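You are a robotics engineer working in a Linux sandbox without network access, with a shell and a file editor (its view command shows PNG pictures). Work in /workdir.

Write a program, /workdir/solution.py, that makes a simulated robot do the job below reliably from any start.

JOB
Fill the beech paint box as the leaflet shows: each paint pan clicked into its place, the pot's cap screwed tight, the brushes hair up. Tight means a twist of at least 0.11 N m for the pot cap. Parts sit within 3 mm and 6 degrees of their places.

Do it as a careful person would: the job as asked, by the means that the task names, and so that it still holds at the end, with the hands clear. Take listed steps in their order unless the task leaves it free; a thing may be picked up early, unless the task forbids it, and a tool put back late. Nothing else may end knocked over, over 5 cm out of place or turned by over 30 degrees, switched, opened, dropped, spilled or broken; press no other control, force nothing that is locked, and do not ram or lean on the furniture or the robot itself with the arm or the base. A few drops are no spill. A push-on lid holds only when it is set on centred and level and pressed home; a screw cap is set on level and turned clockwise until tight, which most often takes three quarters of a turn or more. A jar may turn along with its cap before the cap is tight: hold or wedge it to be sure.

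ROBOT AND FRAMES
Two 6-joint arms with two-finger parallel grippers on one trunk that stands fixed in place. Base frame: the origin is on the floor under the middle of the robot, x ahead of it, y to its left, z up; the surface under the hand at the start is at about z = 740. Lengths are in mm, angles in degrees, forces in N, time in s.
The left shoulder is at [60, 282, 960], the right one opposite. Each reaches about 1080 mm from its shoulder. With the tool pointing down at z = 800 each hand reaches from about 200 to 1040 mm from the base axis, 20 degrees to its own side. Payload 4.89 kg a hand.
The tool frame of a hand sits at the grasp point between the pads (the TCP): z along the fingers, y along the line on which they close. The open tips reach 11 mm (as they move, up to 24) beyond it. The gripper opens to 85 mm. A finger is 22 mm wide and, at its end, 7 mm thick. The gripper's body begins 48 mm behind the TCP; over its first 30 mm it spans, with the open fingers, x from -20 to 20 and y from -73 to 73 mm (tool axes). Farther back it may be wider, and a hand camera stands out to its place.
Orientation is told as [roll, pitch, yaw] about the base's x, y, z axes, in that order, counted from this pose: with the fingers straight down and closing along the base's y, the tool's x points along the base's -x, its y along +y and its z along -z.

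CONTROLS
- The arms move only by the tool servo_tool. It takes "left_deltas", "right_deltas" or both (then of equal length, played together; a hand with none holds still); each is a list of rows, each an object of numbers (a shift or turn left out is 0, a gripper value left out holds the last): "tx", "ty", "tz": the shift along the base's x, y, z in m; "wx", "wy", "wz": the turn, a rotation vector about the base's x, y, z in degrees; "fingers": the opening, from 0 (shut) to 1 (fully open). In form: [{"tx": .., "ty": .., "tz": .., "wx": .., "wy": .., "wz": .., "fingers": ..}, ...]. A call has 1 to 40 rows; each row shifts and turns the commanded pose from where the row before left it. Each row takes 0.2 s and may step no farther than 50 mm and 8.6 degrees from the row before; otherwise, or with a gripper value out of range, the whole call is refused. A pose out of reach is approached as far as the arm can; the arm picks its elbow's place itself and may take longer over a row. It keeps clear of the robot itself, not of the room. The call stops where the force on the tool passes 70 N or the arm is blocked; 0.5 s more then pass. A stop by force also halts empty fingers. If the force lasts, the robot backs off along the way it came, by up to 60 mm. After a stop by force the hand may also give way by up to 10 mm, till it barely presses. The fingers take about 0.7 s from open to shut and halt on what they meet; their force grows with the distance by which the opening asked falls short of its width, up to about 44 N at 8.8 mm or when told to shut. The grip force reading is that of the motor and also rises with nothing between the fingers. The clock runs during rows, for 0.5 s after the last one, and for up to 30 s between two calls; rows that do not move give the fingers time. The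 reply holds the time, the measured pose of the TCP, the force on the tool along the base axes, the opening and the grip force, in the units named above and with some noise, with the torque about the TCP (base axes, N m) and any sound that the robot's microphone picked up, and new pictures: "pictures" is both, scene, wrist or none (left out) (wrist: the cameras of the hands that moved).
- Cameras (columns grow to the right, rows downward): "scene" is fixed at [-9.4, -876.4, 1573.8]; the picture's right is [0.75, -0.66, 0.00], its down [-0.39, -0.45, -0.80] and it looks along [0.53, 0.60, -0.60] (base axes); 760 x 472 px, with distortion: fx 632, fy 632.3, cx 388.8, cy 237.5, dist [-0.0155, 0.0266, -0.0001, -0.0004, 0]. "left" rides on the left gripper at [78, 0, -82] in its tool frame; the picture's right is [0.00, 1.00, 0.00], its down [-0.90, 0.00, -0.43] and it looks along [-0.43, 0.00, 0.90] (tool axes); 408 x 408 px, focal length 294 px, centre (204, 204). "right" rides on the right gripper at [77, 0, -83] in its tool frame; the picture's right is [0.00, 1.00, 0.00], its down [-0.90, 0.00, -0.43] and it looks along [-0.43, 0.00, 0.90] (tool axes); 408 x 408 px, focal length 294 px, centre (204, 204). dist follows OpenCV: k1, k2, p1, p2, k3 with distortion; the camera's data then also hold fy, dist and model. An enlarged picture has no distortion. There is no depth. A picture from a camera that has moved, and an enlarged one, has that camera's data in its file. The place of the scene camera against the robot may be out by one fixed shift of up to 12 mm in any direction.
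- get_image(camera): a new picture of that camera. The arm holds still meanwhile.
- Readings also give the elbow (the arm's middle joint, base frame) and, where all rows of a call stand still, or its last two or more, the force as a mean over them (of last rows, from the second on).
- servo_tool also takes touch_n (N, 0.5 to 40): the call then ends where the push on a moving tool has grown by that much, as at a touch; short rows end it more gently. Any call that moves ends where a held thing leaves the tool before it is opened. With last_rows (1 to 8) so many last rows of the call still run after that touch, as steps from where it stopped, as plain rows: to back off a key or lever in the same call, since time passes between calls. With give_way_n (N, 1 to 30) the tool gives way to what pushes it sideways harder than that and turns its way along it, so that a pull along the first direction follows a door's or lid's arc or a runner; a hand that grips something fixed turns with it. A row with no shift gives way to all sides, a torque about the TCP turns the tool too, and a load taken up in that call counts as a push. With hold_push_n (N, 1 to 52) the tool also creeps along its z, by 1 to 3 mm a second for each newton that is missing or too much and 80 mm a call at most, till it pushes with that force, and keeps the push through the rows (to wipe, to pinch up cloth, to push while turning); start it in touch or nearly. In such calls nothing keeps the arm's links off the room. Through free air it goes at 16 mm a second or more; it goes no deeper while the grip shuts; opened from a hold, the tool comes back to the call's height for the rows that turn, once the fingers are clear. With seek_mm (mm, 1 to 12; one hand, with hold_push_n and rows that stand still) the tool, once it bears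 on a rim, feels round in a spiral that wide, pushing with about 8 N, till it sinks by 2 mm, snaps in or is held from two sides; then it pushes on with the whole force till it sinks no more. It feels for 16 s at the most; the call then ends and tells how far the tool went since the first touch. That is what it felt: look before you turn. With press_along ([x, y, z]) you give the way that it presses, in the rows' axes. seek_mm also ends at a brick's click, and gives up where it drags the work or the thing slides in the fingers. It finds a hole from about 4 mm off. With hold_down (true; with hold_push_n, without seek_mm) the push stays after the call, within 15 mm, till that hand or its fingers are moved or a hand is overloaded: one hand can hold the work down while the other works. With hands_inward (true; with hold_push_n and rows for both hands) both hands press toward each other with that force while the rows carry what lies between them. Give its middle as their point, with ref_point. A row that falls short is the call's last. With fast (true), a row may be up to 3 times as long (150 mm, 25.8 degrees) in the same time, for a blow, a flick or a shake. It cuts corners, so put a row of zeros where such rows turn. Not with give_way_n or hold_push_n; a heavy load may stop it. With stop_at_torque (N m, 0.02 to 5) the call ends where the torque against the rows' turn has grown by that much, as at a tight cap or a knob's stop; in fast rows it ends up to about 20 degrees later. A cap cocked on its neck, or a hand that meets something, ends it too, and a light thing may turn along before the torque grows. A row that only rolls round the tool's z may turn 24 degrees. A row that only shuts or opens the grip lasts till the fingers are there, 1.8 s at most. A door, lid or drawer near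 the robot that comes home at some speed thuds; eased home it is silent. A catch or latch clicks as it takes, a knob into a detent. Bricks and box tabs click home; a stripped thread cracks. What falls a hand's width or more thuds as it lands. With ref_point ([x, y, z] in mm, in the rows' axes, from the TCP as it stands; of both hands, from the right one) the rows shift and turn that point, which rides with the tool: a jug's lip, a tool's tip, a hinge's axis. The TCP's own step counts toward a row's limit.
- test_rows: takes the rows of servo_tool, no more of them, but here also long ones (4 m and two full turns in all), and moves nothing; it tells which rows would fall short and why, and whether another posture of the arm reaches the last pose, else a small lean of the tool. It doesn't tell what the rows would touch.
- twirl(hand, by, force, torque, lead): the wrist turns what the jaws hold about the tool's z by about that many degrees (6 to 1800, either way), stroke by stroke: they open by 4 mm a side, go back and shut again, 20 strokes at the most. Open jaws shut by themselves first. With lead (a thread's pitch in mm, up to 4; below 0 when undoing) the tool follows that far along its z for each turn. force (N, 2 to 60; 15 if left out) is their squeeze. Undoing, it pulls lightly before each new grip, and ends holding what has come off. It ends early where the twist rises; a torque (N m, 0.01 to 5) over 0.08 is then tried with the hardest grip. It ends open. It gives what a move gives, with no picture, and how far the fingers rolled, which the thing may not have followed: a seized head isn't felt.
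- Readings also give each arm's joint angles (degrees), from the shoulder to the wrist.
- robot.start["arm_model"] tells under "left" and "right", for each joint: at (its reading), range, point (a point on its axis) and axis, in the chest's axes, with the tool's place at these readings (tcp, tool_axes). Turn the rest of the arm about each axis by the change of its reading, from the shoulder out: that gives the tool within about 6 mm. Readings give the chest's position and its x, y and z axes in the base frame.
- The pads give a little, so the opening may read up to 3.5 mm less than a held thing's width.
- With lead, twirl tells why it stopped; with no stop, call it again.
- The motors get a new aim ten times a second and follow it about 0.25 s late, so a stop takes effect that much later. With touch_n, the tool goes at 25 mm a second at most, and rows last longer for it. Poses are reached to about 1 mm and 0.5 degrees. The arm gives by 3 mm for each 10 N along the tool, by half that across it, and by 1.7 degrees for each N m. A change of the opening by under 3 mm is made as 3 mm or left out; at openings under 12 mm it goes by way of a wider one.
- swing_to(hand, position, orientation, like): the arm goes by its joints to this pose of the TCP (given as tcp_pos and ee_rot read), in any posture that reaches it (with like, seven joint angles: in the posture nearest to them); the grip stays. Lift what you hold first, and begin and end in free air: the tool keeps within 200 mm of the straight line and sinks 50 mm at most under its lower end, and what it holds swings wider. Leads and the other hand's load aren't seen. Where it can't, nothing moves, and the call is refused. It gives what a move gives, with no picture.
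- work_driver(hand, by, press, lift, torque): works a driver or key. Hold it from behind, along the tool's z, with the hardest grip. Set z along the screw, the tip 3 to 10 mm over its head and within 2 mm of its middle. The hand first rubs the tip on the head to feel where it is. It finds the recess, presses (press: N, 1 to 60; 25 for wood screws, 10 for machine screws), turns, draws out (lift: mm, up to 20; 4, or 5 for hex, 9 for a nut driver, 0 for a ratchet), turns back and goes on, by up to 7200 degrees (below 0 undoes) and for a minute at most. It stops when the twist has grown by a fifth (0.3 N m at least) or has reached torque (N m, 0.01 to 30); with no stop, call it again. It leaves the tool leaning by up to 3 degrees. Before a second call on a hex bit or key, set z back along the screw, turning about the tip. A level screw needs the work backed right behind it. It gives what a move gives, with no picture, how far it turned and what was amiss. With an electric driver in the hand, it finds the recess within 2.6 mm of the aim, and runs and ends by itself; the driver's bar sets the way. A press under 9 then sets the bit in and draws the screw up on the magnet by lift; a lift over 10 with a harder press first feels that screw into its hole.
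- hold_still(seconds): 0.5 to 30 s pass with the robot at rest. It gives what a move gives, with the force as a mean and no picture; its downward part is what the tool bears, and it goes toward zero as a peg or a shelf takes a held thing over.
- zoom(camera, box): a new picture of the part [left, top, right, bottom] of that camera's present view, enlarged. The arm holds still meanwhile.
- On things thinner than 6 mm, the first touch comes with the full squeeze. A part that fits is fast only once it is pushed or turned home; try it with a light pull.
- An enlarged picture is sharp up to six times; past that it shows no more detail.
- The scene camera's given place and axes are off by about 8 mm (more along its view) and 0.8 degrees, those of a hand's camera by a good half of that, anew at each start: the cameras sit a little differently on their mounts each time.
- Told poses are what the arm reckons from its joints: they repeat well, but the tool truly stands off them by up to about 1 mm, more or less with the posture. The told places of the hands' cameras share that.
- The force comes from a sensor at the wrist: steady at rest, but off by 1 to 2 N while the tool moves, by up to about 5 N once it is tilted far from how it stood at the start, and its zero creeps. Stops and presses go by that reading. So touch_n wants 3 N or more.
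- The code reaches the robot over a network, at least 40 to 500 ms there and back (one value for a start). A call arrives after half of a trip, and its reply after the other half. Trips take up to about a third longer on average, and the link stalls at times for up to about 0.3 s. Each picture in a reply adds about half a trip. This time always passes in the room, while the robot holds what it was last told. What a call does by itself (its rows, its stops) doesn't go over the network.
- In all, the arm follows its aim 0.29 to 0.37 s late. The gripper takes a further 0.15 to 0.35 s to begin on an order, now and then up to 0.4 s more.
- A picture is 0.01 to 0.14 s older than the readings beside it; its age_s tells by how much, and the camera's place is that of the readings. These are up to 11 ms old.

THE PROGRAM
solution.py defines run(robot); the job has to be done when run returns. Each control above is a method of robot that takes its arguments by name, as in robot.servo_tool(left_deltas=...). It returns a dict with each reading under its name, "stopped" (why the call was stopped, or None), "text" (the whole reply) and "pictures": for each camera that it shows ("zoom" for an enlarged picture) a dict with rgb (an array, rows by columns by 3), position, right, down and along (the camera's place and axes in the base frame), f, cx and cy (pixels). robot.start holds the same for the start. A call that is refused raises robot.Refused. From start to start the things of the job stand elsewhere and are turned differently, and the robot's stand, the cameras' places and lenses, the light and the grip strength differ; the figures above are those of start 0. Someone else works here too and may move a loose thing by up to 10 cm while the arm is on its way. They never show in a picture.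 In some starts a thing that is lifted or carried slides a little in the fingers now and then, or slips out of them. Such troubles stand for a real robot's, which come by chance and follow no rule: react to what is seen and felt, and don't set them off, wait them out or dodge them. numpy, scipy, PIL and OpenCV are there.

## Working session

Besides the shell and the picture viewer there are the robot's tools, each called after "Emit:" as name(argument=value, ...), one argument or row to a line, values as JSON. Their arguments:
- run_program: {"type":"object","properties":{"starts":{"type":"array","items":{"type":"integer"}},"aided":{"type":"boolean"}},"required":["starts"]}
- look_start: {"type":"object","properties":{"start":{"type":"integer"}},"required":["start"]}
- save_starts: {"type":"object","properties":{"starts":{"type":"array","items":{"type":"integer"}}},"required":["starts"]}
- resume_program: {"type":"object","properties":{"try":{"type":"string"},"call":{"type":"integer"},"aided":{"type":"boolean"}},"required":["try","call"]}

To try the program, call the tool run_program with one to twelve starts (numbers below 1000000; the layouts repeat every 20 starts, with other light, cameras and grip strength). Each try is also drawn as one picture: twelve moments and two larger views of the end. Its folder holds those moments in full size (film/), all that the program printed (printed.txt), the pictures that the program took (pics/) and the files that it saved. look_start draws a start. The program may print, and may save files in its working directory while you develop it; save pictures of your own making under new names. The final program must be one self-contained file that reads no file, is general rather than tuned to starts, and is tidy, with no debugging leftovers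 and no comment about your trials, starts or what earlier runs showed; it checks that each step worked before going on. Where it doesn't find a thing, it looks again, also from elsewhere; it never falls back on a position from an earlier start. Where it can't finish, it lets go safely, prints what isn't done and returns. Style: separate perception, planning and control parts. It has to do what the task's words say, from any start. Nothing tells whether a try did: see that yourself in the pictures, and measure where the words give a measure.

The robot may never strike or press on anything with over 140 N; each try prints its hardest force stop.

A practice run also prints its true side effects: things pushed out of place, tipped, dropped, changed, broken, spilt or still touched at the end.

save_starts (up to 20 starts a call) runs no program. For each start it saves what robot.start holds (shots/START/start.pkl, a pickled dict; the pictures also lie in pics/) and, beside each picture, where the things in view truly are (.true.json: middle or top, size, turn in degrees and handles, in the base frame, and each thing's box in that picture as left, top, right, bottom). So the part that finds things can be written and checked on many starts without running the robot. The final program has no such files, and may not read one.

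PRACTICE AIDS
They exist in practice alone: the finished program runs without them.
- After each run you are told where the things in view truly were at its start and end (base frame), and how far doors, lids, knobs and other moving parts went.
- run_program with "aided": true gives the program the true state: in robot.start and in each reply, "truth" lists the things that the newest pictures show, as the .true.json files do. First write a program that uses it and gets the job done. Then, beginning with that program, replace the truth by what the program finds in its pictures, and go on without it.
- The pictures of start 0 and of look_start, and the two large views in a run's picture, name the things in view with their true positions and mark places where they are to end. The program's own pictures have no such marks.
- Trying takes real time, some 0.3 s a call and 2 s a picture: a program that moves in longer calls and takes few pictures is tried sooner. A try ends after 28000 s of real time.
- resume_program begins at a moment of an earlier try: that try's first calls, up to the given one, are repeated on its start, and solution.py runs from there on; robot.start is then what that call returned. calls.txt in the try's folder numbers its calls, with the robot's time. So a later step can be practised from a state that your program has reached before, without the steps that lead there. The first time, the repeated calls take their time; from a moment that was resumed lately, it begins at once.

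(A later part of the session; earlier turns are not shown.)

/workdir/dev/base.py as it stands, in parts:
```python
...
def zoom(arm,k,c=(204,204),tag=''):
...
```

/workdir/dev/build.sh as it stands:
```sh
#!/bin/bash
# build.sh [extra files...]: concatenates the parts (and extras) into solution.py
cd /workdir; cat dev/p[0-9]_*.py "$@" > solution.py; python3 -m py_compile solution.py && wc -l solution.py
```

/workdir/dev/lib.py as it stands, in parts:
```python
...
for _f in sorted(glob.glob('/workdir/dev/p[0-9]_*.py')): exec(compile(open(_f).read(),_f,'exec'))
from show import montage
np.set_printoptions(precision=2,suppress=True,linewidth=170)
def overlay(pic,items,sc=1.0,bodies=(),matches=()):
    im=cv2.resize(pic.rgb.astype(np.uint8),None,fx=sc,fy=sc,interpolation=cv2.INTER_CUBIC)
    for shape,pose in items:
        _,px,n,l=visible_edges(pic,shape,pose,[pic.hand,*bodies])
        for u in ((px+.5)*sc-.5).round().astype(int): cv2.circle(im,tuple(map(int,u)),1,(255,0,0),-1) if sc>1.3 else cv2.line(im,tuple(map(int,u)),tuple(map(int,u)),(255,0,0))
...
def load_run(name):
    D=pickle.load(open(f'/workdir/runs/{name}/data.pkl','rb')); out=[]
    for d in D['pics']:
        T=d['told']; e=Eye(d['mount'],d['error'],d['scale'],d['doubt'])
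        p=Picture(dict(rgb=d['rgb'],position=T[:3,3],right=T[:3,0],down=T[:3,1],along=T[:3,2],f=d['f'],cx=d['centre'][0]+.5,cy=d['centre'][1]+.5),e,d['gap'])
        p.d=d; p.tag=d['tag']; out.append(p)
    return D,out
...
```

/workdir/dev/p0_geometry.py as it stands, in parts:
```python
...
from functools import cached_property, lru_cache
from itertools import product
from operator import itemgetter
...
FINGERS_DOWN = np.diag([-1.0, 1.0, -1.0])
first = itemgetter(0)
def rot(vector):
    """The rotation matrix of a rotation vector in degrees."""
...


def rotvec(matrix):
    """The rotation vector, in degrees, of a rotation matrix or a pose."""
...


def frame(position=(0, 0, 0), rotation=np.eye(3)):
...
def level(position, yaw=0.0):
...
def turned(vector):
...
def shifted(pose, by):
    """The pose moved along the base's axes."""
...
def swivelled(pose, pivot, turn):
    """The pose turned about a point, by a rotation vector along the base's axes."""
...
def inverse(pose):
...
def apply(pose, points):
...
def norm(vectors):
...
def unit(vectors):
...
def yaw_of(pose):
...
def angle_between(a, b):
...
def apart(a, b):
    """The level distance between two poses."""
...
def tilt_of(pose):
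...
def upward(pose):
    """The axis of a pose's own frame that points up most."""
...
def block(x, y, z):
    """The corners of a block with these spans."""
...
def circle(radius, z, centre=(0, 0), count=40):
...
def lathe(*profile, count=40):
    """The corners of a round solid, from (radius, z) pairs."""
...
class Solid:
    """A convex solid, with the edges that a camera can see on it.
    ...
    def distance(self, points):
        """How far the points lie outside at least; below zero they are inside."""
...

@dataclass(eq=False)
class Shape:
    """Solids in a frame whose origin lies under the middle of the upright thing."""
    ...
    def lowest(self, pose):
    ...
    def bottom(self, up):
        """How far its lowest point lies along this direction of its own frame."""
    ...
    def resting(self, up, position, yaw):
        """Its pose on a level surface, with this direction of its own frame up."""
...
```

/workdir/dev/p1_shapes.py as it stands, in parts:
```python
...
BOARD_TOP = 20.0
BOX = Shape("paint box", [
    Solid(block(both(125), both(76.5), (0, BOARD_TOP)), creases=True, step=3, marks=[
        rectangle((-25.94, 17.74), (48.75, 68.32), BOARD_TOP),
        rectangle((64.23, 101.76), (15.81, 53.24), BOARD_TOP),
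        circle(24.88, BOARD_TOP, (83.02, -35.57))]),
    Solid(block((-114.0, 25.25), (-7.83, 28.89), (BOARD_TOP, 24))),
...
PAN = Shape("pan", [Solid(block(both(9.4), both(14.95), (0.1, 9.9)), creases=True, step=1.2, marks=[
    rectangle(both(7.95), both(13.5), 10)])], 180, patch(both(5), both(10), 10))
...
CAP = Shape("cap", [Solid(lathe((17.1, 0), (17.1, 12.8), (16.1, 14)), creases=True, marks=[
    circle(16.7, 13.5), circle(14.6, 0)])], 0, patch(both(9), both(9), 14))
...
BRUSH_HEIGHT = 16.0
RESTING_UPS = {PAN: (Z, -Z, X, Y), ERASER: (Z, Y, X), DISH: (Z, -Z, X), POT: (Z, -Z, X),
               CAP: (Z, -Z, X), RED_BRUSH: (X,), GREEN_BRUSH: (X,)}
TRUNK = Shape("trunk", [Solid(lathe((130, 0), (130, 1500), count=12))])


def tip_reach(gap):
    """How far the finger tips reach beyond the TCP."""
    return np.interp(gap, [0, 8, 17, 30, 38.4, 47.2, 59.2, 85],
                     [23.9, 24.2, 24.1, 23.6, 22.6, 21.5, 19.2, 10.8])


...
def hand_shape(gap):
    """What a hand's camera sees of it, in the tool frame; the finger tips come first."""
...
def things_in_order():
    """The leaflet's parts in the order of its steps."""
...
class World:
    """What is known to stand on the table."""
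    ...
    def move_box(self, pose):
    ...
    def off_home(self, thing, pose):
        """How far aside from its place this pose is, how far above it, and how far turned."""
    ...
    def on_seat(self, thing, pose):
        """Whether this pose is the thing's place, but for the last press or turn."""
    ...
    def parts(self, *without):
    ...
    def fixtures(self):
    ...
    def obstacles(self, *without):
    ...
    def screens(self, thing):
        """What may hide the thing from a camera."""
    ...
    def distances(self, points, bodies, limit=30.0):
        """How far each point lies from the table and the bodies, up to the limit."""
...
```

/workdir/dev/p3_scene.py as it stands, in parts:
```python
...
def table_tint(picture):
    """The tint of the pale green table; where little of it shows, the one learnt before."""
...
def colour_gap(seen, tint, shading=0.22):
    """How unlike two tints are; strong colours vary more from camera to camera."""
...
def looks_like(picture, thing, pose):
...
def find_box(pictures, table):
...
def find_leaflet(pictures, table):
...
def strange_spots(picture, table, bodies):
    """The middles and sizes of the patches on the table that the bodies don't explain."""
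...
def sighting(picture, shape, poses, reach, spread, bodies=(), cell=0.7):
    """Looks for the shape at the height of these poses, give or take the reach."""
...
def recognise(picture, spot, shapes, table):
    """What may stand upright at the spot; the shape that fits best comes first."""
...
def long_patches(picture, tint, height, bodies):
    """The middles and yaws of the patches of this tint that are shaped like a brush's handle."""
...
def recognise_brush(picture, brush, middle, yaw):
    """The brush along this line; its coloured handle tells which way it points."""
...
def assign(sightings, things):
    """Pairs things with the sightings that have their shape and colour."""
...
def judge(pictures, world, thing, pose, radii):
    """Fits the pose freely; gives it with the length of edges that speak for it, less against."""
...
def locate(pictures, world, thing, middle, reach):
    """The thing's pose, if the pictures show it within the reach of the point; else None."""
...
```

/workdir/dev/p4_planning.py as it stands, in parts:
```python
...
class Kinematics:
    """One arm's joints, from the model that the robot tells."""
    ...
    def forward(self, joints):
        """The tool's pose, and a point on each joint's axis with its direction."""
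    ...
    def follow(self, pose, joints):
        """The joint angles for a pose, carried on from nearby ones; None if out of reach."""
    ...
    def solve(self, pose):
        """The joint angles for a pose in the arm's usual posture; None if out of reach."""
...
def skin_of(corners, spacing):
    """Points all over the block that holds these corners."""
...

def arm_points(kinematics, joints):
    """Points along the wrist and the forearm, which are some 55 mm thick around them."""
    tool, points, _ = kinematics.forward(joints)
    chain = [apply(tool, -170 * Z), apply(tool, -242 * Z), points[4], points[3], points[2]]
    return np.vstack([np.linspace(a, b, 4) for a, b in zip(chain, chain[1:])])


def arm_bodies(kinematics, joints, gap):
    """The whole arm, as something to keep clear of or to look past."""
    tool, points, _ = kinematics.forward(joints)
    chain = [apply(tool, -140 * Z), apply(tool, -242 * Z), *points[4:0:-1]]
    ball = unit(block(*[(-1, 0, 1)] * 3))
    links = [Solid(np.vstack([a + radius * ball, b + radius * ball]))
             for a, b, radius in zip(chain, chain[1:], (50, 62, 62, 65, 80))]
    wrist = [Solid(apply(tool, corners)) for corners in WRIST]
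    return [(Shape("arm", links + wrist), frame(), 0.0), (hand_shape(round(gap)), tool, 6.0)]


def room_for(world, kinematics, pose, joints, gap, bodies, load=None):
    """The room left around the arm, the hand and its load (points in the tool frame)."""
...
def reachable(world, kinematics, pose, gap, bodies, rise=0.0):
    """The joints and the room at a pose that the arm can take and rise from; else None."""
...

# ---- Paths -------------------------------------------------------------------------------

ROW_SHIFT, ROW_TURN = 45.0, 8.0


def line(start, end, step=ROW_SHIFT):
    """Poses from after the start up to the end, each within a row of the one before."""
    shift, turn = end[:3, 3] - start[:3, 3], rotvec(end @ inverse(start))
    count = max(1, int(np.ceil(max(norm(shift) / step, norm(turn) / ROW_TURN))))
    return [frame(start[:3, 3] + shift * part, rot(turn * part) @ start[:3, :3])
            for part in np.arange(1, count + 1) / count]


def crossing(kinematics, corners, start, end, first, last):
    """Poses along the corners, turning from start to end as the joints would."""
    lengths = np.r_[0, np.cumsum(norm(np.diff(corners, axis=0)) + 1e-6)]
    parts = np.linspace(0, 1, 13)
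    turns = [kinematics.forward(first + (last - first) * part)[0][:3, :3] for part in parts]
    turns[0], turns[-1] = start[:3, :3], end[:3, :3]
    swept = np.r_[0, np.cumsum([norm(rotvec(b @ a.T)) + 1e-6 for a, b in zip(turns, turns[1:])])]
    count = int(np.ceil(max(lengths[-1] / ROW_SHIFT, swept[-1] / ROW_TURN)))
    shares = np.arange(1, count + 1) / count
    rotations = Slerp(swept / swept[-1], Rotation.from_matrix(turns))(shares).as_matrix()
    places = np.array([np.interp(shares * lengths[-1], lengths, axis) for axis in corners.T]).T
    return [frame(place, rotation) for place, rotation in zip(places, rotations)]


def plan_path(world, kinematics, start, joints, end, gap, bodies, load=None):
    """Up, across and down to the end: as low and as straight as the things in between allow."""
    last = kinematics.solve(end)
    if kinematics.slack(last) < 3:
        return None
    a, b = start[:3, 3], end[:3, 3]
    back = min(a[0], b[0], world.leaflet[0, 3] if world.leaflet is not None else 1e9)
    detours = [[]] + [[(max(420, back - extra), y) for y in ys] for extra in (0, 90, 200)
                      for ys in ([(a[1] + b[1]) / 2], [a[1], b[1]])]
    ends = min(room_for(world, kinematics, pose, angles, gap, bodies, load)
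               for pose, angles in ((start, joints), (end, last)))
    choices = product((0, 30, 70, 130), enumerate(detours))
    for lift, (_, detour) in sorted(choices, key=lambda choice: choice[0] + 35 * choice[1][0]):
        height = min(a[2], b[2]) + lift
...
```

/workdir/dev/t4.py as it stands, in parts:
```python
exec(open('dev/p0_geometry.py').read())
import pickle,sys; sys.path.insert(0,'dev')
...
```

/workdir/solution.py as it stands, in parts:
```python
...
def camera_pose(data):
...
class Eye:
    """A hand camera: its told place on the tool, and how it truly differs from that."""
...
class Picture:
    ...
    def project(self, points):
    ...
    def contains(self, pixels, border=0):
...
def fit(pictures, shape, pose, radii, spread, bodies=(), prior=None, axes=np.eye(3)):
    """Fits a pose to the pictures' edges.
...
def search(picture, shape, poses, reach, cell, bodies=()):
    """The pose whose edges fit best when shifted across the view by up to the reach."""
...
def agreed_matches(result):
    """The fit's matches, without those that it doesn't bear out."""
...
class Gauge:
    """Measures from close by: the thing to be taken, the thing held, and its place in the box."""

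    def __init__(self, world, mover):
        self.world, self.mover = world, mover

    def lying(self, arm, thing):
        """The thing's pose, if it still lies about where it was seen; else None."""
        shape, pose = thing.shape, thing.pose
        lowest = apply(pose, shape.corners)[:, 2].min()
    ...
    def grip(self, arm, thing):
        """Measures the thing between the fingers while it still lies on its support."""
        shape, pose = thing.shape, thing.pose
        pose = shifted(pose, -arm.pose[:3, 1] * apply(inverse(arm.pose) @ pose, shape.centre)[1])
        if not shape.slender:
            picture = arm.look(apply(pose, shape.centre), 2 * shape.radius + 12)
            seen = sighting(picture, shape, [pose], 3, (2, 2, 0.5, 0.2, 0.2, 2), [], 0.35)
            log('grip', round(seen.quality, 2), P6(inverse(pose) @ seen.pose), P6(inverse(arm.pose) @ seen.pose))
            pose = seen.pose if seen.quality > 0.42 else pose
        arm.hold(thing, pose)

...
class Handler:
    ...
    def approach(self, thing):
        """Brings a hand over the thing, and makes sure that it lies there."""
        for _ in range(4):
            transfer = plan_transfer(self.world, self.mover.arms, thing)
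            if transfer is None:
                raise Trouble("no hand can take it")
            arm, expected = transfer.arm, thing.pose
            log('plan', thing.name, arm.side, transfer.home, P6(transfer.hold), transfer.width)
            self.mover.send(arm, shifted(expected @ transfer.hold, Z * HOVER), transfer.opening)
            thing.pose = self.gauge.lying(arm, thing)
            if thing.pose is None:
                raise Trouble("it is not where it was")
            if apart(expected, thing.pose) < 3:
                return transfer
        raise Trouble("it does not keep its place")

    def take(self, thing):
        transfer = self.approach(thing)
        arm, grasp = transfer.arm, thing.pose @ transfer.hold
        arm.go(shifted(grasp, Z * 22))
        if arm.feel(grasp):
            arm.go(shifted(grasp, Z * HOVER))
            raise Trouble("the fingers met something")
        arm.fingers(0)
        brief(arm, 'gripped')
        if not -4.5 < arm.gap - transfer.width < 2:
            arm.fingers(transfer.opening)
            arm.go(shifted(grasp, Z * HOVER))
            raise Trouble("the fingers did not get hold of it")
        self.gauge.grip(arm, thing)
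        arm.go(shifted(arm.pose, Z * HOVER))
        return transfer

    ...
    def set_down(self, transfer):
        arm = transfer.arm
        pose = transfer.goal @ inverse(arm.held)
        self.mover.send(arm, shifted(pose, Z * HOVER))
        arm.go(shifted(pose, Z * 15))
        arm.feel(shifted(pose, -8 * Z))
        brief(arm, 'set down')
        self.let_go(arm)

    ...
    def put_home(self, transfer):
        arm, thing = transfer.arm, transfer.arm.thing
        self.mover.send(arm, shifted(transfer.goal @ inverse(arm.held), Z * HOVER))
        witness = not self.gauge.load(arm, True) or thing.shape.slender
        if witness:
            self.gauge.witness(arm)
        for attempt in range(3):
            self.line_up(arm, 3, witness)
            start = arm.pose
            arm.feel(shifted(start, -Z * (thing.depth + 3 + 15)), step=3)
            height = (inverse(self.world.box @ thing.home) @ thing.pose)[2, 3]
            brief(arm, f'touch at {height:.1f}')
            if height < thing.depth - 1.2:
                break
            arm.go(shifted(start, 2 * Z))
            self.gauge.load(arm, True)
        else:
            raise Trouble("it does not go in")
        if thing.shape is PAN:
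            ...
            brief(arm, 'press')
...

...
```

```bash
cd /workdir; python3 - <<'E'
p='dev/p4_planning.py'
s=open(p).read()
a=s.index('@dataclass\nclass World'); b=s.index('def arm_points')
s=s[:a]+s[b:]
s=s[:s.index('# ---- Paths ---')]
s=s.replace('''    """The whole arm, as something to keep clear of or to look past."""''','''    """The whole arm, as something to keep clear of."""''')
s=s.replace('''def arm_bodies(kinematics, joints, gap):''','''def arm_bodies(kinematics, joints, gap, margin):''').replace('''[(Shape("arm", links + wrist), frame(), 0.0), (hand_shape(round(gap)), tool, 6.0)]''','''[(Shape("arm", links + wrist), frame(), margin), (hand_shape(round(gap)), tool, margin)]''')
s+='''# ---- Paths -------------------------------------------------------------------------------

EMPTY_STEP, LOADED_STEP, ROW_TURN = 45.0, 28.0, 8.0


def line(start, end, step=EMPTY_STEP):
    """Poses from after the start up to the end, each within a row of the one before."""
    shift, turn = end[:3, 3] - start[:3, 3], rotvec(end @ inverse(start))
    count = max(1, int(np.ceil(max(norm(shift) / step, norm(turn) / ROW_TURN))))
    return [frame(start[:3, 3] + shift * part, rot(turn * part) @ start[:3, :3])
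            for part in np.arange(1, count + 1) / count]


def crossing(kinematics, corners, ends, joints, step):
    """Poses along the corners, turning from one end to the other as the joints would."""
    lengths = np.r_[0, np.cumsum(norm(np.diff(corners, axis=0)) + 1e-6)]
    turns = [kinematics.forward(angles)[0][:3, :3] for angles in np.linspace(*joints, 13)]
    turns[0], turns[-1] = (end[:3, :3] for end in ends)
    swept = np.r_[0, np.cumsum([norm(rotvec(b @ a.T)) + 1e-6 for a, b in zip(turns, turns[1:])])]
    count = int(np.ceil(max(lengths[-1] / step, swept[-1] / ROW_TURN)))
    shares = np.arange(1, count + 1) / count
    rotations = Slerp(swept / swept[-1], Rotation.from_matrix(turns))(shares).as_matrix()
    places = np.array([np.interp(shares * lengths[-1], lengths, axis) for axis in corners.T]).T
    return [frame(place, rotation) for place, rotation in zip(places, rotations)]


def plan_path(world, kinematics, start, joints, end, gap, bodies, load=None):
    """Up, across and down to the end: as low and as straight as the things in between allow."""
    last = kinematics.solve(end)
    if kinematics.slack(last) < 3:
        return None
    step = EMPTY_STEP if load is None else LOADED_STEP
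    a, b = start[:3, 3], end[:3, 3]
    back = min(a[0], b[0], world.leaflet[0, 3] if world.leaflet is not None else np.inf)
    detours = [[]] + [[(max(420, back - extra), y) for y in ys] for extra in (0, 90, 200)
                      for ys in ([(a[1] + b[1]) / 2], [a[1], b[1]])]
    needed = min(10, *[room_for(world, kinematics, pose, angles, gap, bodies, load) - 2
                       for pose, angles in ((start, joints), (end, last))])
    choices = product((0, 30, 70, 130, 200), enumerate(detours))
    for lift, (_, detour) in sorted(choices, key=lambda choice: choice[0] + 35 * choice[1][0]):
        height = min(a[2], b[2]) + lift
        tops = [shifted(pose, Z * max(0, height - pose[2, 3])) for pose in (start, end)]
        corners = np.array([tops[0][:3, 3], *[(x, y, height) for x, y in detour], tops[1][:3, 3]])
        path = crossing(kinematics, corners, (start, end), (joints, last), step)
        if tops[0][2, 3] > a[2] + 1:
            path = line(start, tops[0], step) + [tops[0]] + path
        if tops[1][2, 3] > b[2] + 1:
            path = path + [tops[1]] + line(tops[1], end, step)
        angles, before = joints, start
        for pose in path:
            angles = kinematics.follow(pose, angles)
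            if kinematics.slack(angles) < 3 or any(
                    room_for(world, kinematics, each, angles, gap, bodies, load) < needed
                    for each in line(before, pose, 23)):
                break
            before = pose
        else:
            return path
    return None


def free_roll(world, arm, cap, step):
    """Poses that turn the hand about the cap's axis, as far as the wrist and the room allow."""
    poses, joints, bodies = [], arm.joints, world.obstacles(cap, cap.base)
    for count in range(1, 80):
        pose = swivelled(arm.pose, cap.pose[:3, 3], Z * step * count)
        joints = arm.kinematics.follow(pose, joints)
        if arm.kinematics.slack(joints) < 4 or \\
                room_for(world, arm.kinematics, pose, joints, arm.gap, bodies) < 0:
            break
        poses.append(pose)
    return poses


# ---- Grasps ------------------------------------------------------------------------------

HOVER = 50.0


def styles(leans, asides=(0,), floors=(2.5,)):
    """Groups of (lean, shift aside, finger tips' height above the thing's bottom), best first."""
    return [sorted({(lean * a, aside * b, floor) for a, b in product((1, -1), (1, -1))})
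            for floor, aside, lean in product(floors, asides, leans)]


PLAIN_STYLES = styles((0, 9))
LEANING_STYLES = styles((18, 28))
AWKWARD_STYLES = styles((0, 9, 18, 28), (0, 6), (2.2, 5, 7))
BRUSH_STYLES = styles((18, 27, 36), floors=(-5, 2))


@dataclass
class Transfer:
    """One way to carry a thing: the arm, the tool's pose in the thing's frame, and the goal."""
    arm: object
    hold: np.ndarray
    width: float
    goal: np.ndarray
    home: bool

    @property
    def opening(self):
        return self.width + 11


def closing_axes(shape, ups):
    """The directions along which the jaws can hold the thing with either of these sides up."""
    if abs(ups[0] @ ups[1]) < 0.5:
        axes = [np.cross(*ups)]
    elif shape.period:
        axes = [axis for axis in np.eye(3) if abs(axis @ ups[0]) < 0.5]
    elif abs(ups[0][2]) > 0.5:
        axes = [rot(Z * yaw) @ X for yaw in range(0, 180, 30)]
    else:
        axes = [np.cross(Z, ups[0])]
    return [sign * axis for axis in axes for sign in (1, -1)]


@lru_cache(None)
def flank(shape, closing):
    """The points of the shape that a pad closing along this direction can touch."""
    solid = shape.solids[0]
    points = block(*map(np.arange, solid.corners.min(0) + 0.3, solid.corners.max(0)))
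    points = points[solid.distance(points) < 0]
    return points[points @ closing > (points @ closing).max() - 0.6]


def holds(shape, ups, place_floor, style):
    """The tool's poses in the thing's frame that suit both its sides up, with the widths held."""
    lean, aside, pick_floor = style
    point = shape.centre if shape.grasp is None else shape.grasp
    tips_over = ups[0] @ ups[1] < 0.5 and not shape.slender
    for closing in closing_axes(shape, ups):
        along = rot(closing * lean) @ -unit(ups[0] + ups[1])
        across, options = np.cross(closing, along), []
        for shift in range(-12, 13, 2) if tips_over else [aside]:
            tip = point + across * shift
            tip += along * min(8.0, *[
                (tip @ up - shape.bottom(up) - 11 * abs(across @ up) - floor) / -(along @ up)
                for up, floor in zip(ups, (pick_floor, place_floor))])
            touched = flank(shape, tuple(closing.round(3))) - tip
            touched = touched[(touched @ along < 0) & (abs(touched @ across) < 11)]
            options.append((len(touched), tip, touched))
        count, tip, touched = max(options, key=first)
        if count and norm(np.ptp(touched, axis=0)) > 5:
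            width = np.ptp(shape.corners @ closing)
            yield frame(tip - along * tip_reach(width), np.c_[across, closing, along]), width


class Planner:
    """Chooses the arm and the hold for the next thing to be done with a thing."""

    def __init__(self, world, arms, thing):
        self.world, self.arms, self.thing = world, arms, thing
        self.others, self.known = world.obstacles(thing), {}

    def joints(self, arm, tool, gap):
        key = arm.side, round(gap), tuple(np.round(tool[:3] * [100, 100, 100, 3]).ravel())
        if key not in self.known:
            found = reachable(self.world, arm.kinematics, tool, gap, self.others, HOVER)
            self.known[key] = found and found[0]
        return self.known[key]

    def ranked(self, pose, grips, goals, home):
        """The transfers that these holds allow, the handiest first."""
        options = []
        for arm, (hold, width), goal in product(self.arms, grips, goals):
            sees_seat = (goal @ hold @ arm.eye.mount)[2, 2] < -0.5
            pick = self.joints(arm, pose @ hold, width + 11) if sees_seat or not home else None
            place = None if pick is None else self.joints(arm, goal @ hold, width + 7)
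            if place is not None:
                slack = min(map(arm.kinematics.slack, (pick, place)))
                cost = (abs(pick - place).max() + abs(pick - arm.joints).max() / 2
                        + 8 * max(0, 30 - slack) + (0 if arm.busy else 80) - 4 * width)
                options.append((cost, Transfer(arm, hold, width, goal, home)))
        return [transfer for _, transfer in sorted(options, key=first)]

    def has_path(self, pose, transfer):
        kinematics = transfer.arm.kinematics
        start, end = (shifted(each @ transfer.hold, Z * HOVER) for each in (pose, transfer.goal))
        load = apply(inverse(transfer.hold), skin_of(self.thing.shape.corners, 12))
        return plan_path(self.world, kinematics, start, kinematics.solve(start), end,
                         transfer.width, self.others, load) is not None

    def transfers(self, pose, goals, floor, groups, home):
        ups = upward(pose), upward(goals[0])
        for group in groups:
            grips = [grip for style in group for grip in holds(self.thing.shape, ups, floor, style)]
            yield from self.ranked(pose, grips, goals, home)[:4]

    def homeward(self, pose, groups):
        """The transfers from this pose into the thing's place."""
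        thing, home = self.thing, self.world.home(self.thing)
        goals = [home @ turned(Z * yaw) for yaw in range(0, 360, thing.shape.period or 20)]
        if thing.shape.slender:
            return self.transfers(pose, goals, 0, BRUSH_STYLES, True)
        if tilt_of(pose) > 1:
            return iter(())
        return self.transfers(pose, goals, 5.5 if thing.base else thing.depth + 1.7, groups, True)

    def free_places(self):
        """Places on the table that both arms reach, with room around them; the nearest first."""
        world, reach = self.world, self.thing.shape.radius + 45
        around = np.vstack([circle(radius, 8, count=16) for radius in np.linspace(0, reach, 5)])
        places = [place for place in block(range(380, 700, 30), range(-330, 331, 30), [world.table])
                  if world.distances(around + place, self.others).min() > 6]
        return sorted(places, key=lambda place: norm(place - self.thing.pose[:3, 3])
                      + 1.5 * norm(place - world.box[:3, 3]) + abs(place[1]))

    def relays(self):
        """The transfers to a free place where the thing is upright, or a quarter turn nearer to it."""
        shape, pose = self.thing.shape, self.thing.pose
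        up = upward(pose) if shape.slender else X if upward(pose)[2] < -0.5 else Z
        for place in self.free_places()[:24:6]:
            goals = [shape.resting(up, place, yaw) for yaw in range(0, 360, 30)]
            if shape.slender or up[2] > 0.5:
                goals = [goal for goal in goals if any(self.homeward(goal, PLAIN_STYLES))]
            if goals:
                yield from self.transfers(pose, goals, 2.2, AWKWARD_STYLES, False)

    def carry(self, afresh=False):
        """Straight home if that is easy; else, or to start afresh, by way of a free place."""
        pose = self.thing.pose
        direct, relays = self.homeward(pose, PLAIN_STYLES), self.relays()
        ways = chain(*((relays, direct) if afresh else (direct, relays)),
                     self.homeward(pose, LEANING_STYLES))
        return next((transfer for transfer in ways if self.has_path(pose, transfer)), None)

    def regrip(self):
        """A hold on the thing where it stands."""
        pose = self.thing.pose
        return next(self.transfers(pose, [pose], 5.5, PLAIN_STYLES, False), None)

    def press(self):
        """A pose of the shut fingers just above the thing."""
        pose, above = self.thing.pose, self.thing.shape.size[2] + tip_reach(0) + 6
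        grips = [(hand_pose(Z * above, yaw=yaw), 0) for yaw in range(0, 360, 90)]
        return next(iter(self.ranked(pose, grips, [pose], False)), None)


# ---- Viewpoints --------------------------------------------------------------------------

def hand_pose(position, roll=0.0, pitch=0.0, yaw=0.0):
    turn = Rotation.from_euler("xyz", [roll, pitch, yaw], degrees=True).as_matrix()
    return frame(position, turn @ FINGERS_DOWN)


def viewpoints(world, arm, target, distance):
    """Safe poses, with their joints, that have the target a little above the picture's middle."""
    bodies, found = world.obstacles(), []
    for roll, pitch, yaw in product((-20, 0, 20), (0, 25, 42), range(-140, 141, 35)):
        pose = turned(Z * yaw) @ hand_pose((0, 0, 0), roll, pitch)
        pose = shifted(pose, target - apply(pose @ arm.eye.mount, unit(Z - 0.12 * Y) * distance))
        reach = reachable(world, arm.kinematics, pose, OPEN, bodies)
        if reach and reach[1] > 20:
            found.append((pose, reach[0]))
    return found


def spread_out(arm, options, count, difference):
    """That many of the viewpoints: the nearest one, and those most unlike the ones before."""
    chosen = sorted(options, key=lambda option: abs(option[1] - arm.joints).max())[:1]
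    while 0 < len(chosen) < min(count, len(options)):
        chosen.append(max(options, key=lambda option: min(
            difference(option, other) for other in chosen)))
    return chosen


def calibration_viewpoints(world, arm, count):
    """Poses over the box that are turned far from each other, in the order of the wrist's roll."""
    def difference(a, b):
        return min(90, norm(rotvec(a[0] @ inverse(b[0])))) + 2 * angle_between(a[0][:3, 2], b[0][:3, 2])

    chosen = spread_out(arm, viewpoints(world, arm, BOX.middle(world.box), 310), count, difference)
    return [pose for pose, _ in sorted(chosen, key=lambda option: option[1][5])]


def stereo_viewpoints(world, arms, target, distance):
    """An arm, and up to three poses from which it sees the target from different sides."""
    def difference(a, b):
        return min(45, angle_between(a[0][:3, :3] @ sight, b[0][:3, :3] @ sight)) \\
            - abs(a[1] - b[1]).max() / 20

    options = []
    for arm in arms:
        sight = arm.eye.mount[:3, 2]
        views = spread_out(arm, viewpoints(world, arm, target, distance), 3, difference)
        worth = sum(difference(*pair) for pair in combinations(views, 2)) + 25 * arm.busy
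        options.append((worth + 100 * len(views), arm, [pose for pose, _ in views]))
    return max(options, key=first)[1:]


def overview_poses(side, other_ones):
    """High poses from which a hand sees its half of the table."""
    sign, shift = (1 if side == "left" else -1), 70 * other_ones
    return [hand_pose((x - shift, sign * (y - shift), 1045), pitch=pitch) for x, y, pitch in
            ((640, 450, 25), (640, 150, 25), (780, 150, 0), (780, 450, 0))]


def parking_pose(side):
    return hand_pose((400, 480 if side == "left" else -480, 1020))
'''
s=s.replace("chain = [","spine = [").replace("zip(chain, chain[1:]","zip(spine, spine[1:]")
open(p,'w').write(s)
p='dev/p0_geometry.py'
s=open(p).read()
s=s.replace("from itertools import product","from itertools import chain, combinations, product")
open(p,'w').write(s)
p='dev/p1_shapes.py'
s=open(p).read()
s=s.replace('''TRUNK = Shape("trunk", [Solid(lathe((130, 0), (130, 1500), count=12))])
''','''TRUNK = Shape("trunk", [Solid(lathe((130, 0), (130, 1500), count=12))])
OPEN = 85.0
''').replace("[0, 8, 17, 30, 38.4, 47.2, 59.2, 85]","[0, 8, 17, 30, 38.4, 47.2, 59.2, OPEN]")
open(p,'w').write(s)
E
cat > dev/p5_control.py <<'E'


# ======================================================================================
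# Control
# ======================================================================================

class Trouble(Exception):
    """A step did not work out; it may be tried again."""


class Arm:
    """One arm with its gripper and camera."""

    def __init__(self, robot, side):
        self.robot, self.side = robot, side
        self.kinematics = Kinematics(robot.start, side)
        self.bias = frame()     # from the told pose to the one that the camera's place implies
        self.busy = True        # not parked
        self.table = None       # the table's height as this arm reckons it
        self.thing = None       # what it holds,
        self.held = None        # that thing's pose in the tool frame,
        self.source = None      # and where it was taken from
        self.heard = ""
        self.read(robot.start)
        picture = robot.start["pictures"][side]
        self.eye = Eye(inverse(self.pose) @ camera_pose(picture))
        self.wide = Picture(picture, self.eye, self.gap)

    def read(self, reply):
        told = hand_pose(reply[self.side + "_tcp_pos"], *reply[self.side + "_ee_rot"])
        self.joints = np.array(reply[self.side + "_joint angles"])[self.kinematics.live]
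        self.gap = reply[self.side + "_finger_gap"]
        self.stopped = reply["stopped"] or ""
        self.heard += str(reply.get("heard", ""))
        self.stands_at(told @ self.bias)

    def stands_at(self, pose):
        self.pose = pose
        if self.thing:
            self.thing.pose = pose @ self.held

    def hold(self, thing, pose):
        self.thing, self.held, thing.pose = thing, inverse(self.pose) @ pose, pose

    @property
    def load(self):
        """Points on what it holds, in the tool frame."""
        return apply(self.held, skin_of(self.thing.shape.corners, 12)) if self.thing else None

    def send(self, rows, **options):
        gap = self.gap
        try:
            self.read(self.robot.servo_tool(**{self.side + "_deltas": rows}, **options))
        except self.robot.Refused as refusal:
            raise Trouble(f"a move was refused ({refusal})") from refusal
        if self.thing and ("left the tool" in self.stopped or self.gap < gap - 4):
            brief(self, 'slip')
            self.thing = None
            raise Trouble("it slipped out of the fingers")

    def move(self, poses, gap=None, **options):
        """Goes through the poses; unless it is feeling its way, it has to arrive."""
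        rows = []
        for before, after in zip([self.pose, *poses], poses):
            step = np.r_[(after[:3, 3] - before[:3, 3]) / 1000, rotvec(after @ inverse(before))]
            rows.append(dict(zip(("tx", "ty", "tz", "wx", "wy", "wz"), map(float, step))))
        if gap is not None:
            rows[0]["fingers"] = float(gap / OPEN)
        for start in range(0, len(rows), 40):
            self.send(rows[start:start + 40], **options)
            if self.stopped:
                break
        miss = inverse(self.pose) @ poses[-1]
        if not options and (norm(miss[:3, 3]) > 8 or norm(rotvec(miss)) > 4):
            brief(self, 'missed')
            raise Trouble("the arm did not get where it was sent")

    def go(self, pose):
        self.move(line(self.pose, pose, LOADED_STEP))

    def rise(self, height):
        self.go(shifted(self.pose, Z * height))

    def feel(self, pose, force=4.0, step=4.0):
        """Goes slowly toward the pose; tells whether it met something."""
        self.move(line(self.pose, pose, step), touch_n=force)
        return bool(self.stopped)

    def feel_down(self, depth, force=4.0, step=3.0):
        return self.feel(shifted(self.pose, -Z * depth), force, step)

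    def fingers(self, gap):
        self.send([{"fingers": float(gap / OPEN)}])

    def let_go(self):
        self.thing = None
        self.fingers(self.gap + 9)
        self.go(self.pose @ frame(-Z * HOVER))

    def look(self, point=None, width=None):
        """A picture of the whole view, or of a field of that width around the point."""
        size = self.wide.size
        middle, half = size / 2, size[0] / 2
        if point is not None:
            local = apply(inverse(self.pose @ self.eye.mount @ self.eye.error), point)
            half = np.clip(self.wide.focus * width / 2 / local[2], half / 6, half)
            middle = np.clip(middle + self.wide.focus * local[:2] / local[2], half, size - half)
        box = [float(edge) for edge in (*(middle - half), *(middle + half))]
        picture = Picture(self.robot.zoom(camera=self.side, box=box)["pictures"]["zoom"],
                          self.eye, self.gap)
        self.bias = self.bias @ inverse(self.pose) @ picture.tool
        self.stands_at(picture.tool)
        return picture


class Mover:
    """Takes the arms from place to place without touching anything."""

    def __init__(self, world, arms):
        self.world, self.arms = world, arms

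    def other(self, arm):
        return self.arms[arm is self.arms[0]]

    def busy_first(self):
        return sorted(self.arms, key=lambda arm: not arm.busy)

    def travel(self, arm, pose, gap=None):
        other = self.other(arm)
        bodies = self.world.obstacles(arm.thing) + arm_bodies(
            other.kinematics, other.joints, other.gap, 25.0)
        path = plan_path(self.world, arm.kinematics, arm.pose, arm.joints, pose,
                         max(gap or 0, arm.gap), bodies, arm.load)
        if path is None:
            log('no path', arm.side, P6(arm.pose), arm.joints, P6(pose))
            raise Trouble("there is no clear way for the arm")
        arm.busy = True
        arm.move(path, gap)

    def park(self, arm):
        if arm.busy:
            self.travel(arm, parking_pose(arm.side))
            arm.busy = False

    def send(self, arm, pose, gap=None):
        """Gets the other arm out of the way, and this one to the pose."""
        self.park(self.other(arm))
        self.travel(arm, pose, gap)


class Scout:
    """Moves the cameras about to learn where everything is."""

    def __init__(self, world, mover):
        self.world, self.mover, self.arms = world, mover, mover.arms
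        self.sweeps = 0

    def sweep(self):
        """Takes each arm in turn over its half of the table, with a picture from each stop."""
        self.sweeps += 1
        for arm in self.mover.busy_first():
            poses = overview_poses(arm.side, self.sweeps // 3 % 2)
            if apart(poses[-1], arm.pose) < apart(poses[0], arm.pose):
                poses.reverse()
            for pose in poses:
                self.mover.send(arm, pose, OPEN)
                yield arm, arm.look()

    def survey(self):
        """Finds the box and the leaflet, calibrates both cameras and takes stock."""
        world, pictures = self.world, []
        for arm in self.arms:
            arm.go(hand_pose((*arm.pose[:2, 3], max(1045, arm.pose[2, 3]))))
        for _ in range(4):
            pictures += [picture for _, picture in self.sweep()]
            world.box = find_box(pictures, world.table)
            world.leaflet = find_leaflet(pictures, world.table)
            if world.box is not None and world.leaflet is not None:
                break
        else:
            raise Trouble("the paint box or its leaflet is not to be seen")
        for arm in self.mover.busy_first():
            arm.eye.table_tint = np.median(
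                [table_tint(picture) for picture in pictures if picture.eye is arm.eye], axis=0)
            self.calibrate(arm)
        world.table = np.mean([arm.table for arm in self.arms])
        leaflet = find_leaflet(pictures, world.table)
        world.leaflet = world.leaflet if leaflet is None else leaflet
        self.take_stock()

    def view_box(self, arm):
        """Fits the box to what the arm sees from afar; None if it is not about where it was."""
        world = self.world
        wide = arm.look()
        _, pose = search(wide, BOX, [world.box @ turned(Z * yaw) for yaw in range(-6, 7, 2)], 25, 2.5)
        spread, bodies = (15, 15, 5, 1, 1, 4), world.parts()
        pose = fit([wide], BOX, pose, (5, 3, 2), spread, bodies).pose
        pictures = [wide] + [arm.look(apply(pose, (x, 0, BOARD_TOP)), 190) for x in (-55, 55)]
        result = fit(pictures, BOX, pose, (1.5, 0.8, 0.5), spread, bodies)
        log('view_box', round(result.support, 2), P6(inverse(world.box) @ result.pose))
        return result if result.support > 0.5 else None

    def views_of_box(self, arm, count):
        """Fits of the box from that many sides; it is sought anew if it has been moved."""
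        for _ in range(3):
            results = []
            for pose in calibration_viewpoints(self.world, arm, count):
                self.mover.send(arm, pose, OPEN)
                results.append(self.view_box(arm))
                if results[-1] is None:
                    break
            if results and results[-1]:
                return results
            box = find_box([picture for _, picture in self.sweep()], self.world.table)
            if box is not None:
                self.world.move_box(box)
        raise Trouble("the paint box is not to be seen")

    def check_box(self):
        pose = self.views_of_box(self.mover.busy_first()[0], 1)[0].pose
        self.world.move_box(level((*pose[:2, 3], self.world.table), yaw_of(pose)))

    def calibrate(self, arm):
        """Learns the camera's true mounting from views of the box, and its height by a touch."""
        world = self.world
        for _ in range(3):
            results = self.views_of_box(arm, 5)
            views = [agreed_matches(result) for result in results]
            box = level((*results[-1].pose[:2, 3], world.table), yaw_of(results[-1].pose))
            box, disagreement = calibrate(arm.eye, views, box, 3.0)
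            world.box = level(box[:3, 3], yaw_of(box))
            log('calibrated', arm.side, round(disagreement, 1), P6(world.box), P6(arm.eye.error))
            if disagreement < 4:
                box = level((*box[:2, 3], self.touch_board(arm)), yaw_of(box))
                if abs(box[2, 3] - world.box[2, 3]) < 5:
                    world.box = calibrate(arm.eye, views, box, 0.4)[0]
                arm.table = world.box[2, 3]
                log('touched', box[2, 3], P6(world.box), P6(arm.eye.error))
                return
        raise Trouble("the cameras cannot be calibrated")

    def touch_board(self, arm):
        """The table's height, from a touch of the shut fingers on the box's bare wood."""
        world, options = self.world, []
        spot = apply(world.box, (47, -8, BOARD_TOP + tip_reach(0) + 40))
        for pose in [hand_pose(spot, yaw=yaw) for yaw in range(-150, 151, 30)]:
            found = reachable(world, arm.kinematics, shifted(pose, -20 * Z), 0, world.obstacles())
            if found:
                options.append((abs(found[0] - arm.joints).max(), pose))
        if not options:
            return world.box[2, 3]
        self.mover.send(arm, min(options, key=first)[1], 0)
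        arm.look()
        arm.feel_down(48, step=4)
        height = arm.pose[2, 3] - tip_reach(0) - BOARD_TOP
        arm.rise(HOVER)
        return height

    def notice(self, arm, picture, things, bodies):
        """Zooms in on whatever in the picture the bodies don't explain, to see what it is."""
        found, shapes = [], [shape for shape in RESTING_UPS if not shape.slender]

        def keep(candidates):
            found.extend([seen for seen in candidates
                          if seen.quality > 0.42 and assign([seen], things)][:1])

        for brush in things:
            if brush.shape.slender:
                for middle, yaw in long_patches(picture, brush.tint, arm.table + BRUSH_HEIGHT, bodies):
                    keep([recognise_brush(arm.look(middle, 200), brush, middle, yaw)])
        bodies = bodies + [(seen.shape, seen.pose, 22) for seen in found]
        for spot, size in strange_spots(picture, arm.table, bodies):
            if size < 90 and all(norm(seen.shape.middle(seen.pose) - spot) > 14 for seen in found):
                keep(recognise(arm.look(spot, 100), spot, shapes, arm.table))
        return found

    def known_bodies(self):
        return [(shape, pose, 5.0) for shape, pose, _ in self.world.parts() + self.world.fixtures()]

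    def take_stock(self):
        """Sweeps the table for all the things that are not yet in the box."""
        wanted, found = [thing for thing in self.world.things if not thing.done], []
        for thing in wanted:
            thing.pose = None
        self.world.brush_rests.clear()
        for arm, picture in self.sweep():
            seen_before = [(seen.shape, seen.pose, 22 if seen.shape.slender else 5) for seen in found]
            found += self.notice(arm, picture, wanted, self.known_bodies() + seen_before)
            if len(assign(found, wanted)) == len(wanted):
                break
        for thing, seen in assign(found, wanted):
            thing.pose = seen.pose
            log('stock', thing.name, round(seen.quality, 2), round(colour_gap(seen.tint, thing.tint), 1), thing.shape.middle(seen.pose))
        for thing in wanted:
            if thing.shape.slender and thing.pose is not None:
                self.record(thing, self.examine(thing, thing.shape.middle(thing.pose), 20))

    def record(self, thing, pose):
        """Notes where a thing lies; a brush that lies high and level has its rest under it."""
        world, thing.pose = self.world, pose
        if pose is not None and thing.shape.slender and abs(pose[2, 2]) < 0.06 \
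                and abs(pose[2, 3] - world.table - BRUSH_HEIGHT) < 4:
            world.brush_rests[thing.name] = level(
                (*pose[:2, 3], world.table), np.degrees(np.arctan2(pose[1, 2], pose[0, 2])))

    def examine(self, thing, middle, reach):
        """The thing's pose if, seen from three sides, it lies within the reach of the point."""
        middle = np.array([*middle[:2], self.world.table + 18])
        width = 2 * (reach + thing.shape.radius) + 20
        arm, poses = stereo_viewpoints(self.world, self.arms, middle, max(280, 1.1 * width))
        pictures = []
        for pose in poses:
            self.mover.send(arm, pose, OPEN)
            pictures.append(arm.look(middle, width))
        return locate(pictures, self.world, thing, middle, reach) if len(poses) > 1 else None

    def likely_places(self, thing, last):
        """Points with a reach around them: its last place, strange spots, and the box."""
        radius = thing.shape.radius
        if last is not None:
            yield thing.shape.middle(last), 105
        for arm, picture in self.sweep():
            for spot, size in strange_spots(picture, arm.table, self.known_bodies()):
                if 0.8 * radius < size < 2.5 * radius + 25:
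                    yield spot, 60 if thing.shape.slender else 20
        for x in (-60, 60):
            yield apply(self.world.box, (x, 0, 0)), 105

    def find(self, thing):
        """Looks for a thing that has been moved or dropped, or was not seen so far."""
        last, thing.pose = thing.pose, None
        for middle, reach in self.likely_places(thing, last):
            log('find', thing.name, middle, reach)
            pose = self.examine(thing, middle, reach)
            if pose is not None and reach > 20:
                pose = self.examine(thing, thing.shape.middle(pose), 20)
            if pose is not None:
                return self.record(thing, pose)
        raise Trouble("it is nowhere to be seen")

    def inspect(self):
        """The things that, seen from three sides, are not in their places."""
        world, pictures = self.world, []
        results = self.views_of_box(self.mover.busy_first()[0], 3)
        world.move_box(level((*results[-1].pose[:2, 3], world.table), yaw_of(results[-1].pose)))
        for result in results:
            for matches in result.matches:
                matches.picture.told = world.box @ inverse(result.pose) @ matches.picture.told
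                pictures.append(matches.picture)
        return [thing for thing in world.things if thing.done and not at_home(pictures, world, thing)]
E
cat >> dev/p3_scene.py <<'E'


def at_home(pictures, world, thing):
    """Whether the pictures show the thing in its place, and all the way down."""
    home = world.home(thing, thing.pose)
    pictures = [picture for picture in pictures
                if picture.contains(picture.project(thing.shape.middle(home)), 15)]
    radii = (4, 2.5, 1.5, 0.8) if thing.shape.slender else (1.5, 1, 0.7)
    evidence, pose = judge(pictures, world, thing, home, radii)
    aside, above, turn = world.off_home(thing, pose)
    log('at_home', thing.name, round(evidence), np.array([aside, above, turn]))
    return evidence > 0 and aside < 3 and above < 2 and turn < 6
E
cat > dev/p6_job.py <<'E'


class Gauge:
    """Measures from close by: the thing to be taken, the thing held, and its place in the box."""

    def __init__(self, world):
        self.world = world

    def lying(self, arm, thing):
        """Measures the thing, which has to lie about where it was seen."""
        shape, pose = thing.shape, thing.pose
        if abs(shape.lowest(pose) - arm.table) < 2.5:
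            pose = shifted(pose, Z * (arm.table - shape.lowest(pose)))
        middle = shape.middle(pose)
        poses = [swivelled(pose, middle, Z * turn * 80 / shape.radius) for turn in (0, -1, 1, -2, 2)]
        picture = arm.look(middle, 2 * shape.radius + 30)
        seen = sighting(picture, shape, poses, 7, (5, 5, 0.5, 0.3, 0.3, 6),
                        self.world.screens(thing), 0.5)
        log('lying', thing.name, round(seen.quality, 2), round(looks_like(picture, thing, seen.pose), 2), P6(inverse(pose) @ seen.pose))
        if seen.quality < 0.4 or looks_like(picture, thing, seen.pose) < 0.4:
            raise Trouble("it is not where it was")
        thing.pose = seen.pose

    def close_up(self, arm):
        """A picture of the held thing, and its fit there at the height that it should have."""
        shape = arm.thing.shape
        picture = arm.look(shape.middle(arm.thing.pose), 2 * shape.radius + 35)
        _, pose = search(picture, shape, [arm.thing.pose], 4, 0.35)
        up = arm.thing.pose[:3, :3] @ arm.source[2, :3]
        axes = np.c_[np.cross(arm.pose[:3, 1], up), arm.pose[:3, 1], up]
        return picture, fit([picture], shape, pose, (0.7, 0.5, 0.35), (3, 3, 0.1, 0.2, 0.2, 2),
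                            prior=arm.thing.pose, axes=axes)

    def grip(self, arm, thing):
        """Measures the thing between the fingers while it still lies on its support."""
        closing, middle = arm.pose[:3, 1], thing.shape.middle(thing.pose)
        arm.source = shifted(thing.pose, closing * ((arm.pose[:3, 3] - middle) @ closing))
        arm.hold(thing, arm.source)
        _, result = self.close_up(arm)
        log('grip', round(result.support, 2), round(result.length), P6(inverse(thing.pose) @ result.pose), P6(inverse(arm.pose) @ result.pose))
        self.support = result.support
        arm.hold(thing, result.pose if result.support > 0.35 else thing.pose)

    def over_seat(self, arm, rough):
        """Measures the box; tells whether the held thing still sits in the fingers as it did."""
        world, thing = self.world, arm.thing
        near, result = self.close_up(arm)
        shift = norm(thing.shape.middle(result.pose) - thing.shape.middle(thing.pose))
        turn = norm(rotvec(result.pose @ inverse(thing.pose)))
        log('load', round(result.support, 2), round(shift, 2), round(turn, 2), P6(inverse(thing.pose) @ result.pose))
        pictures, box = [arm.look(), near], world.box
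        if rough:
            poses = [box @ turned(Z * yaw) for yaw in (0, -2, 2, -4, 4)]
            _, box = search(pictures[0], BOX, poses, 12, 1.5, world.parts())
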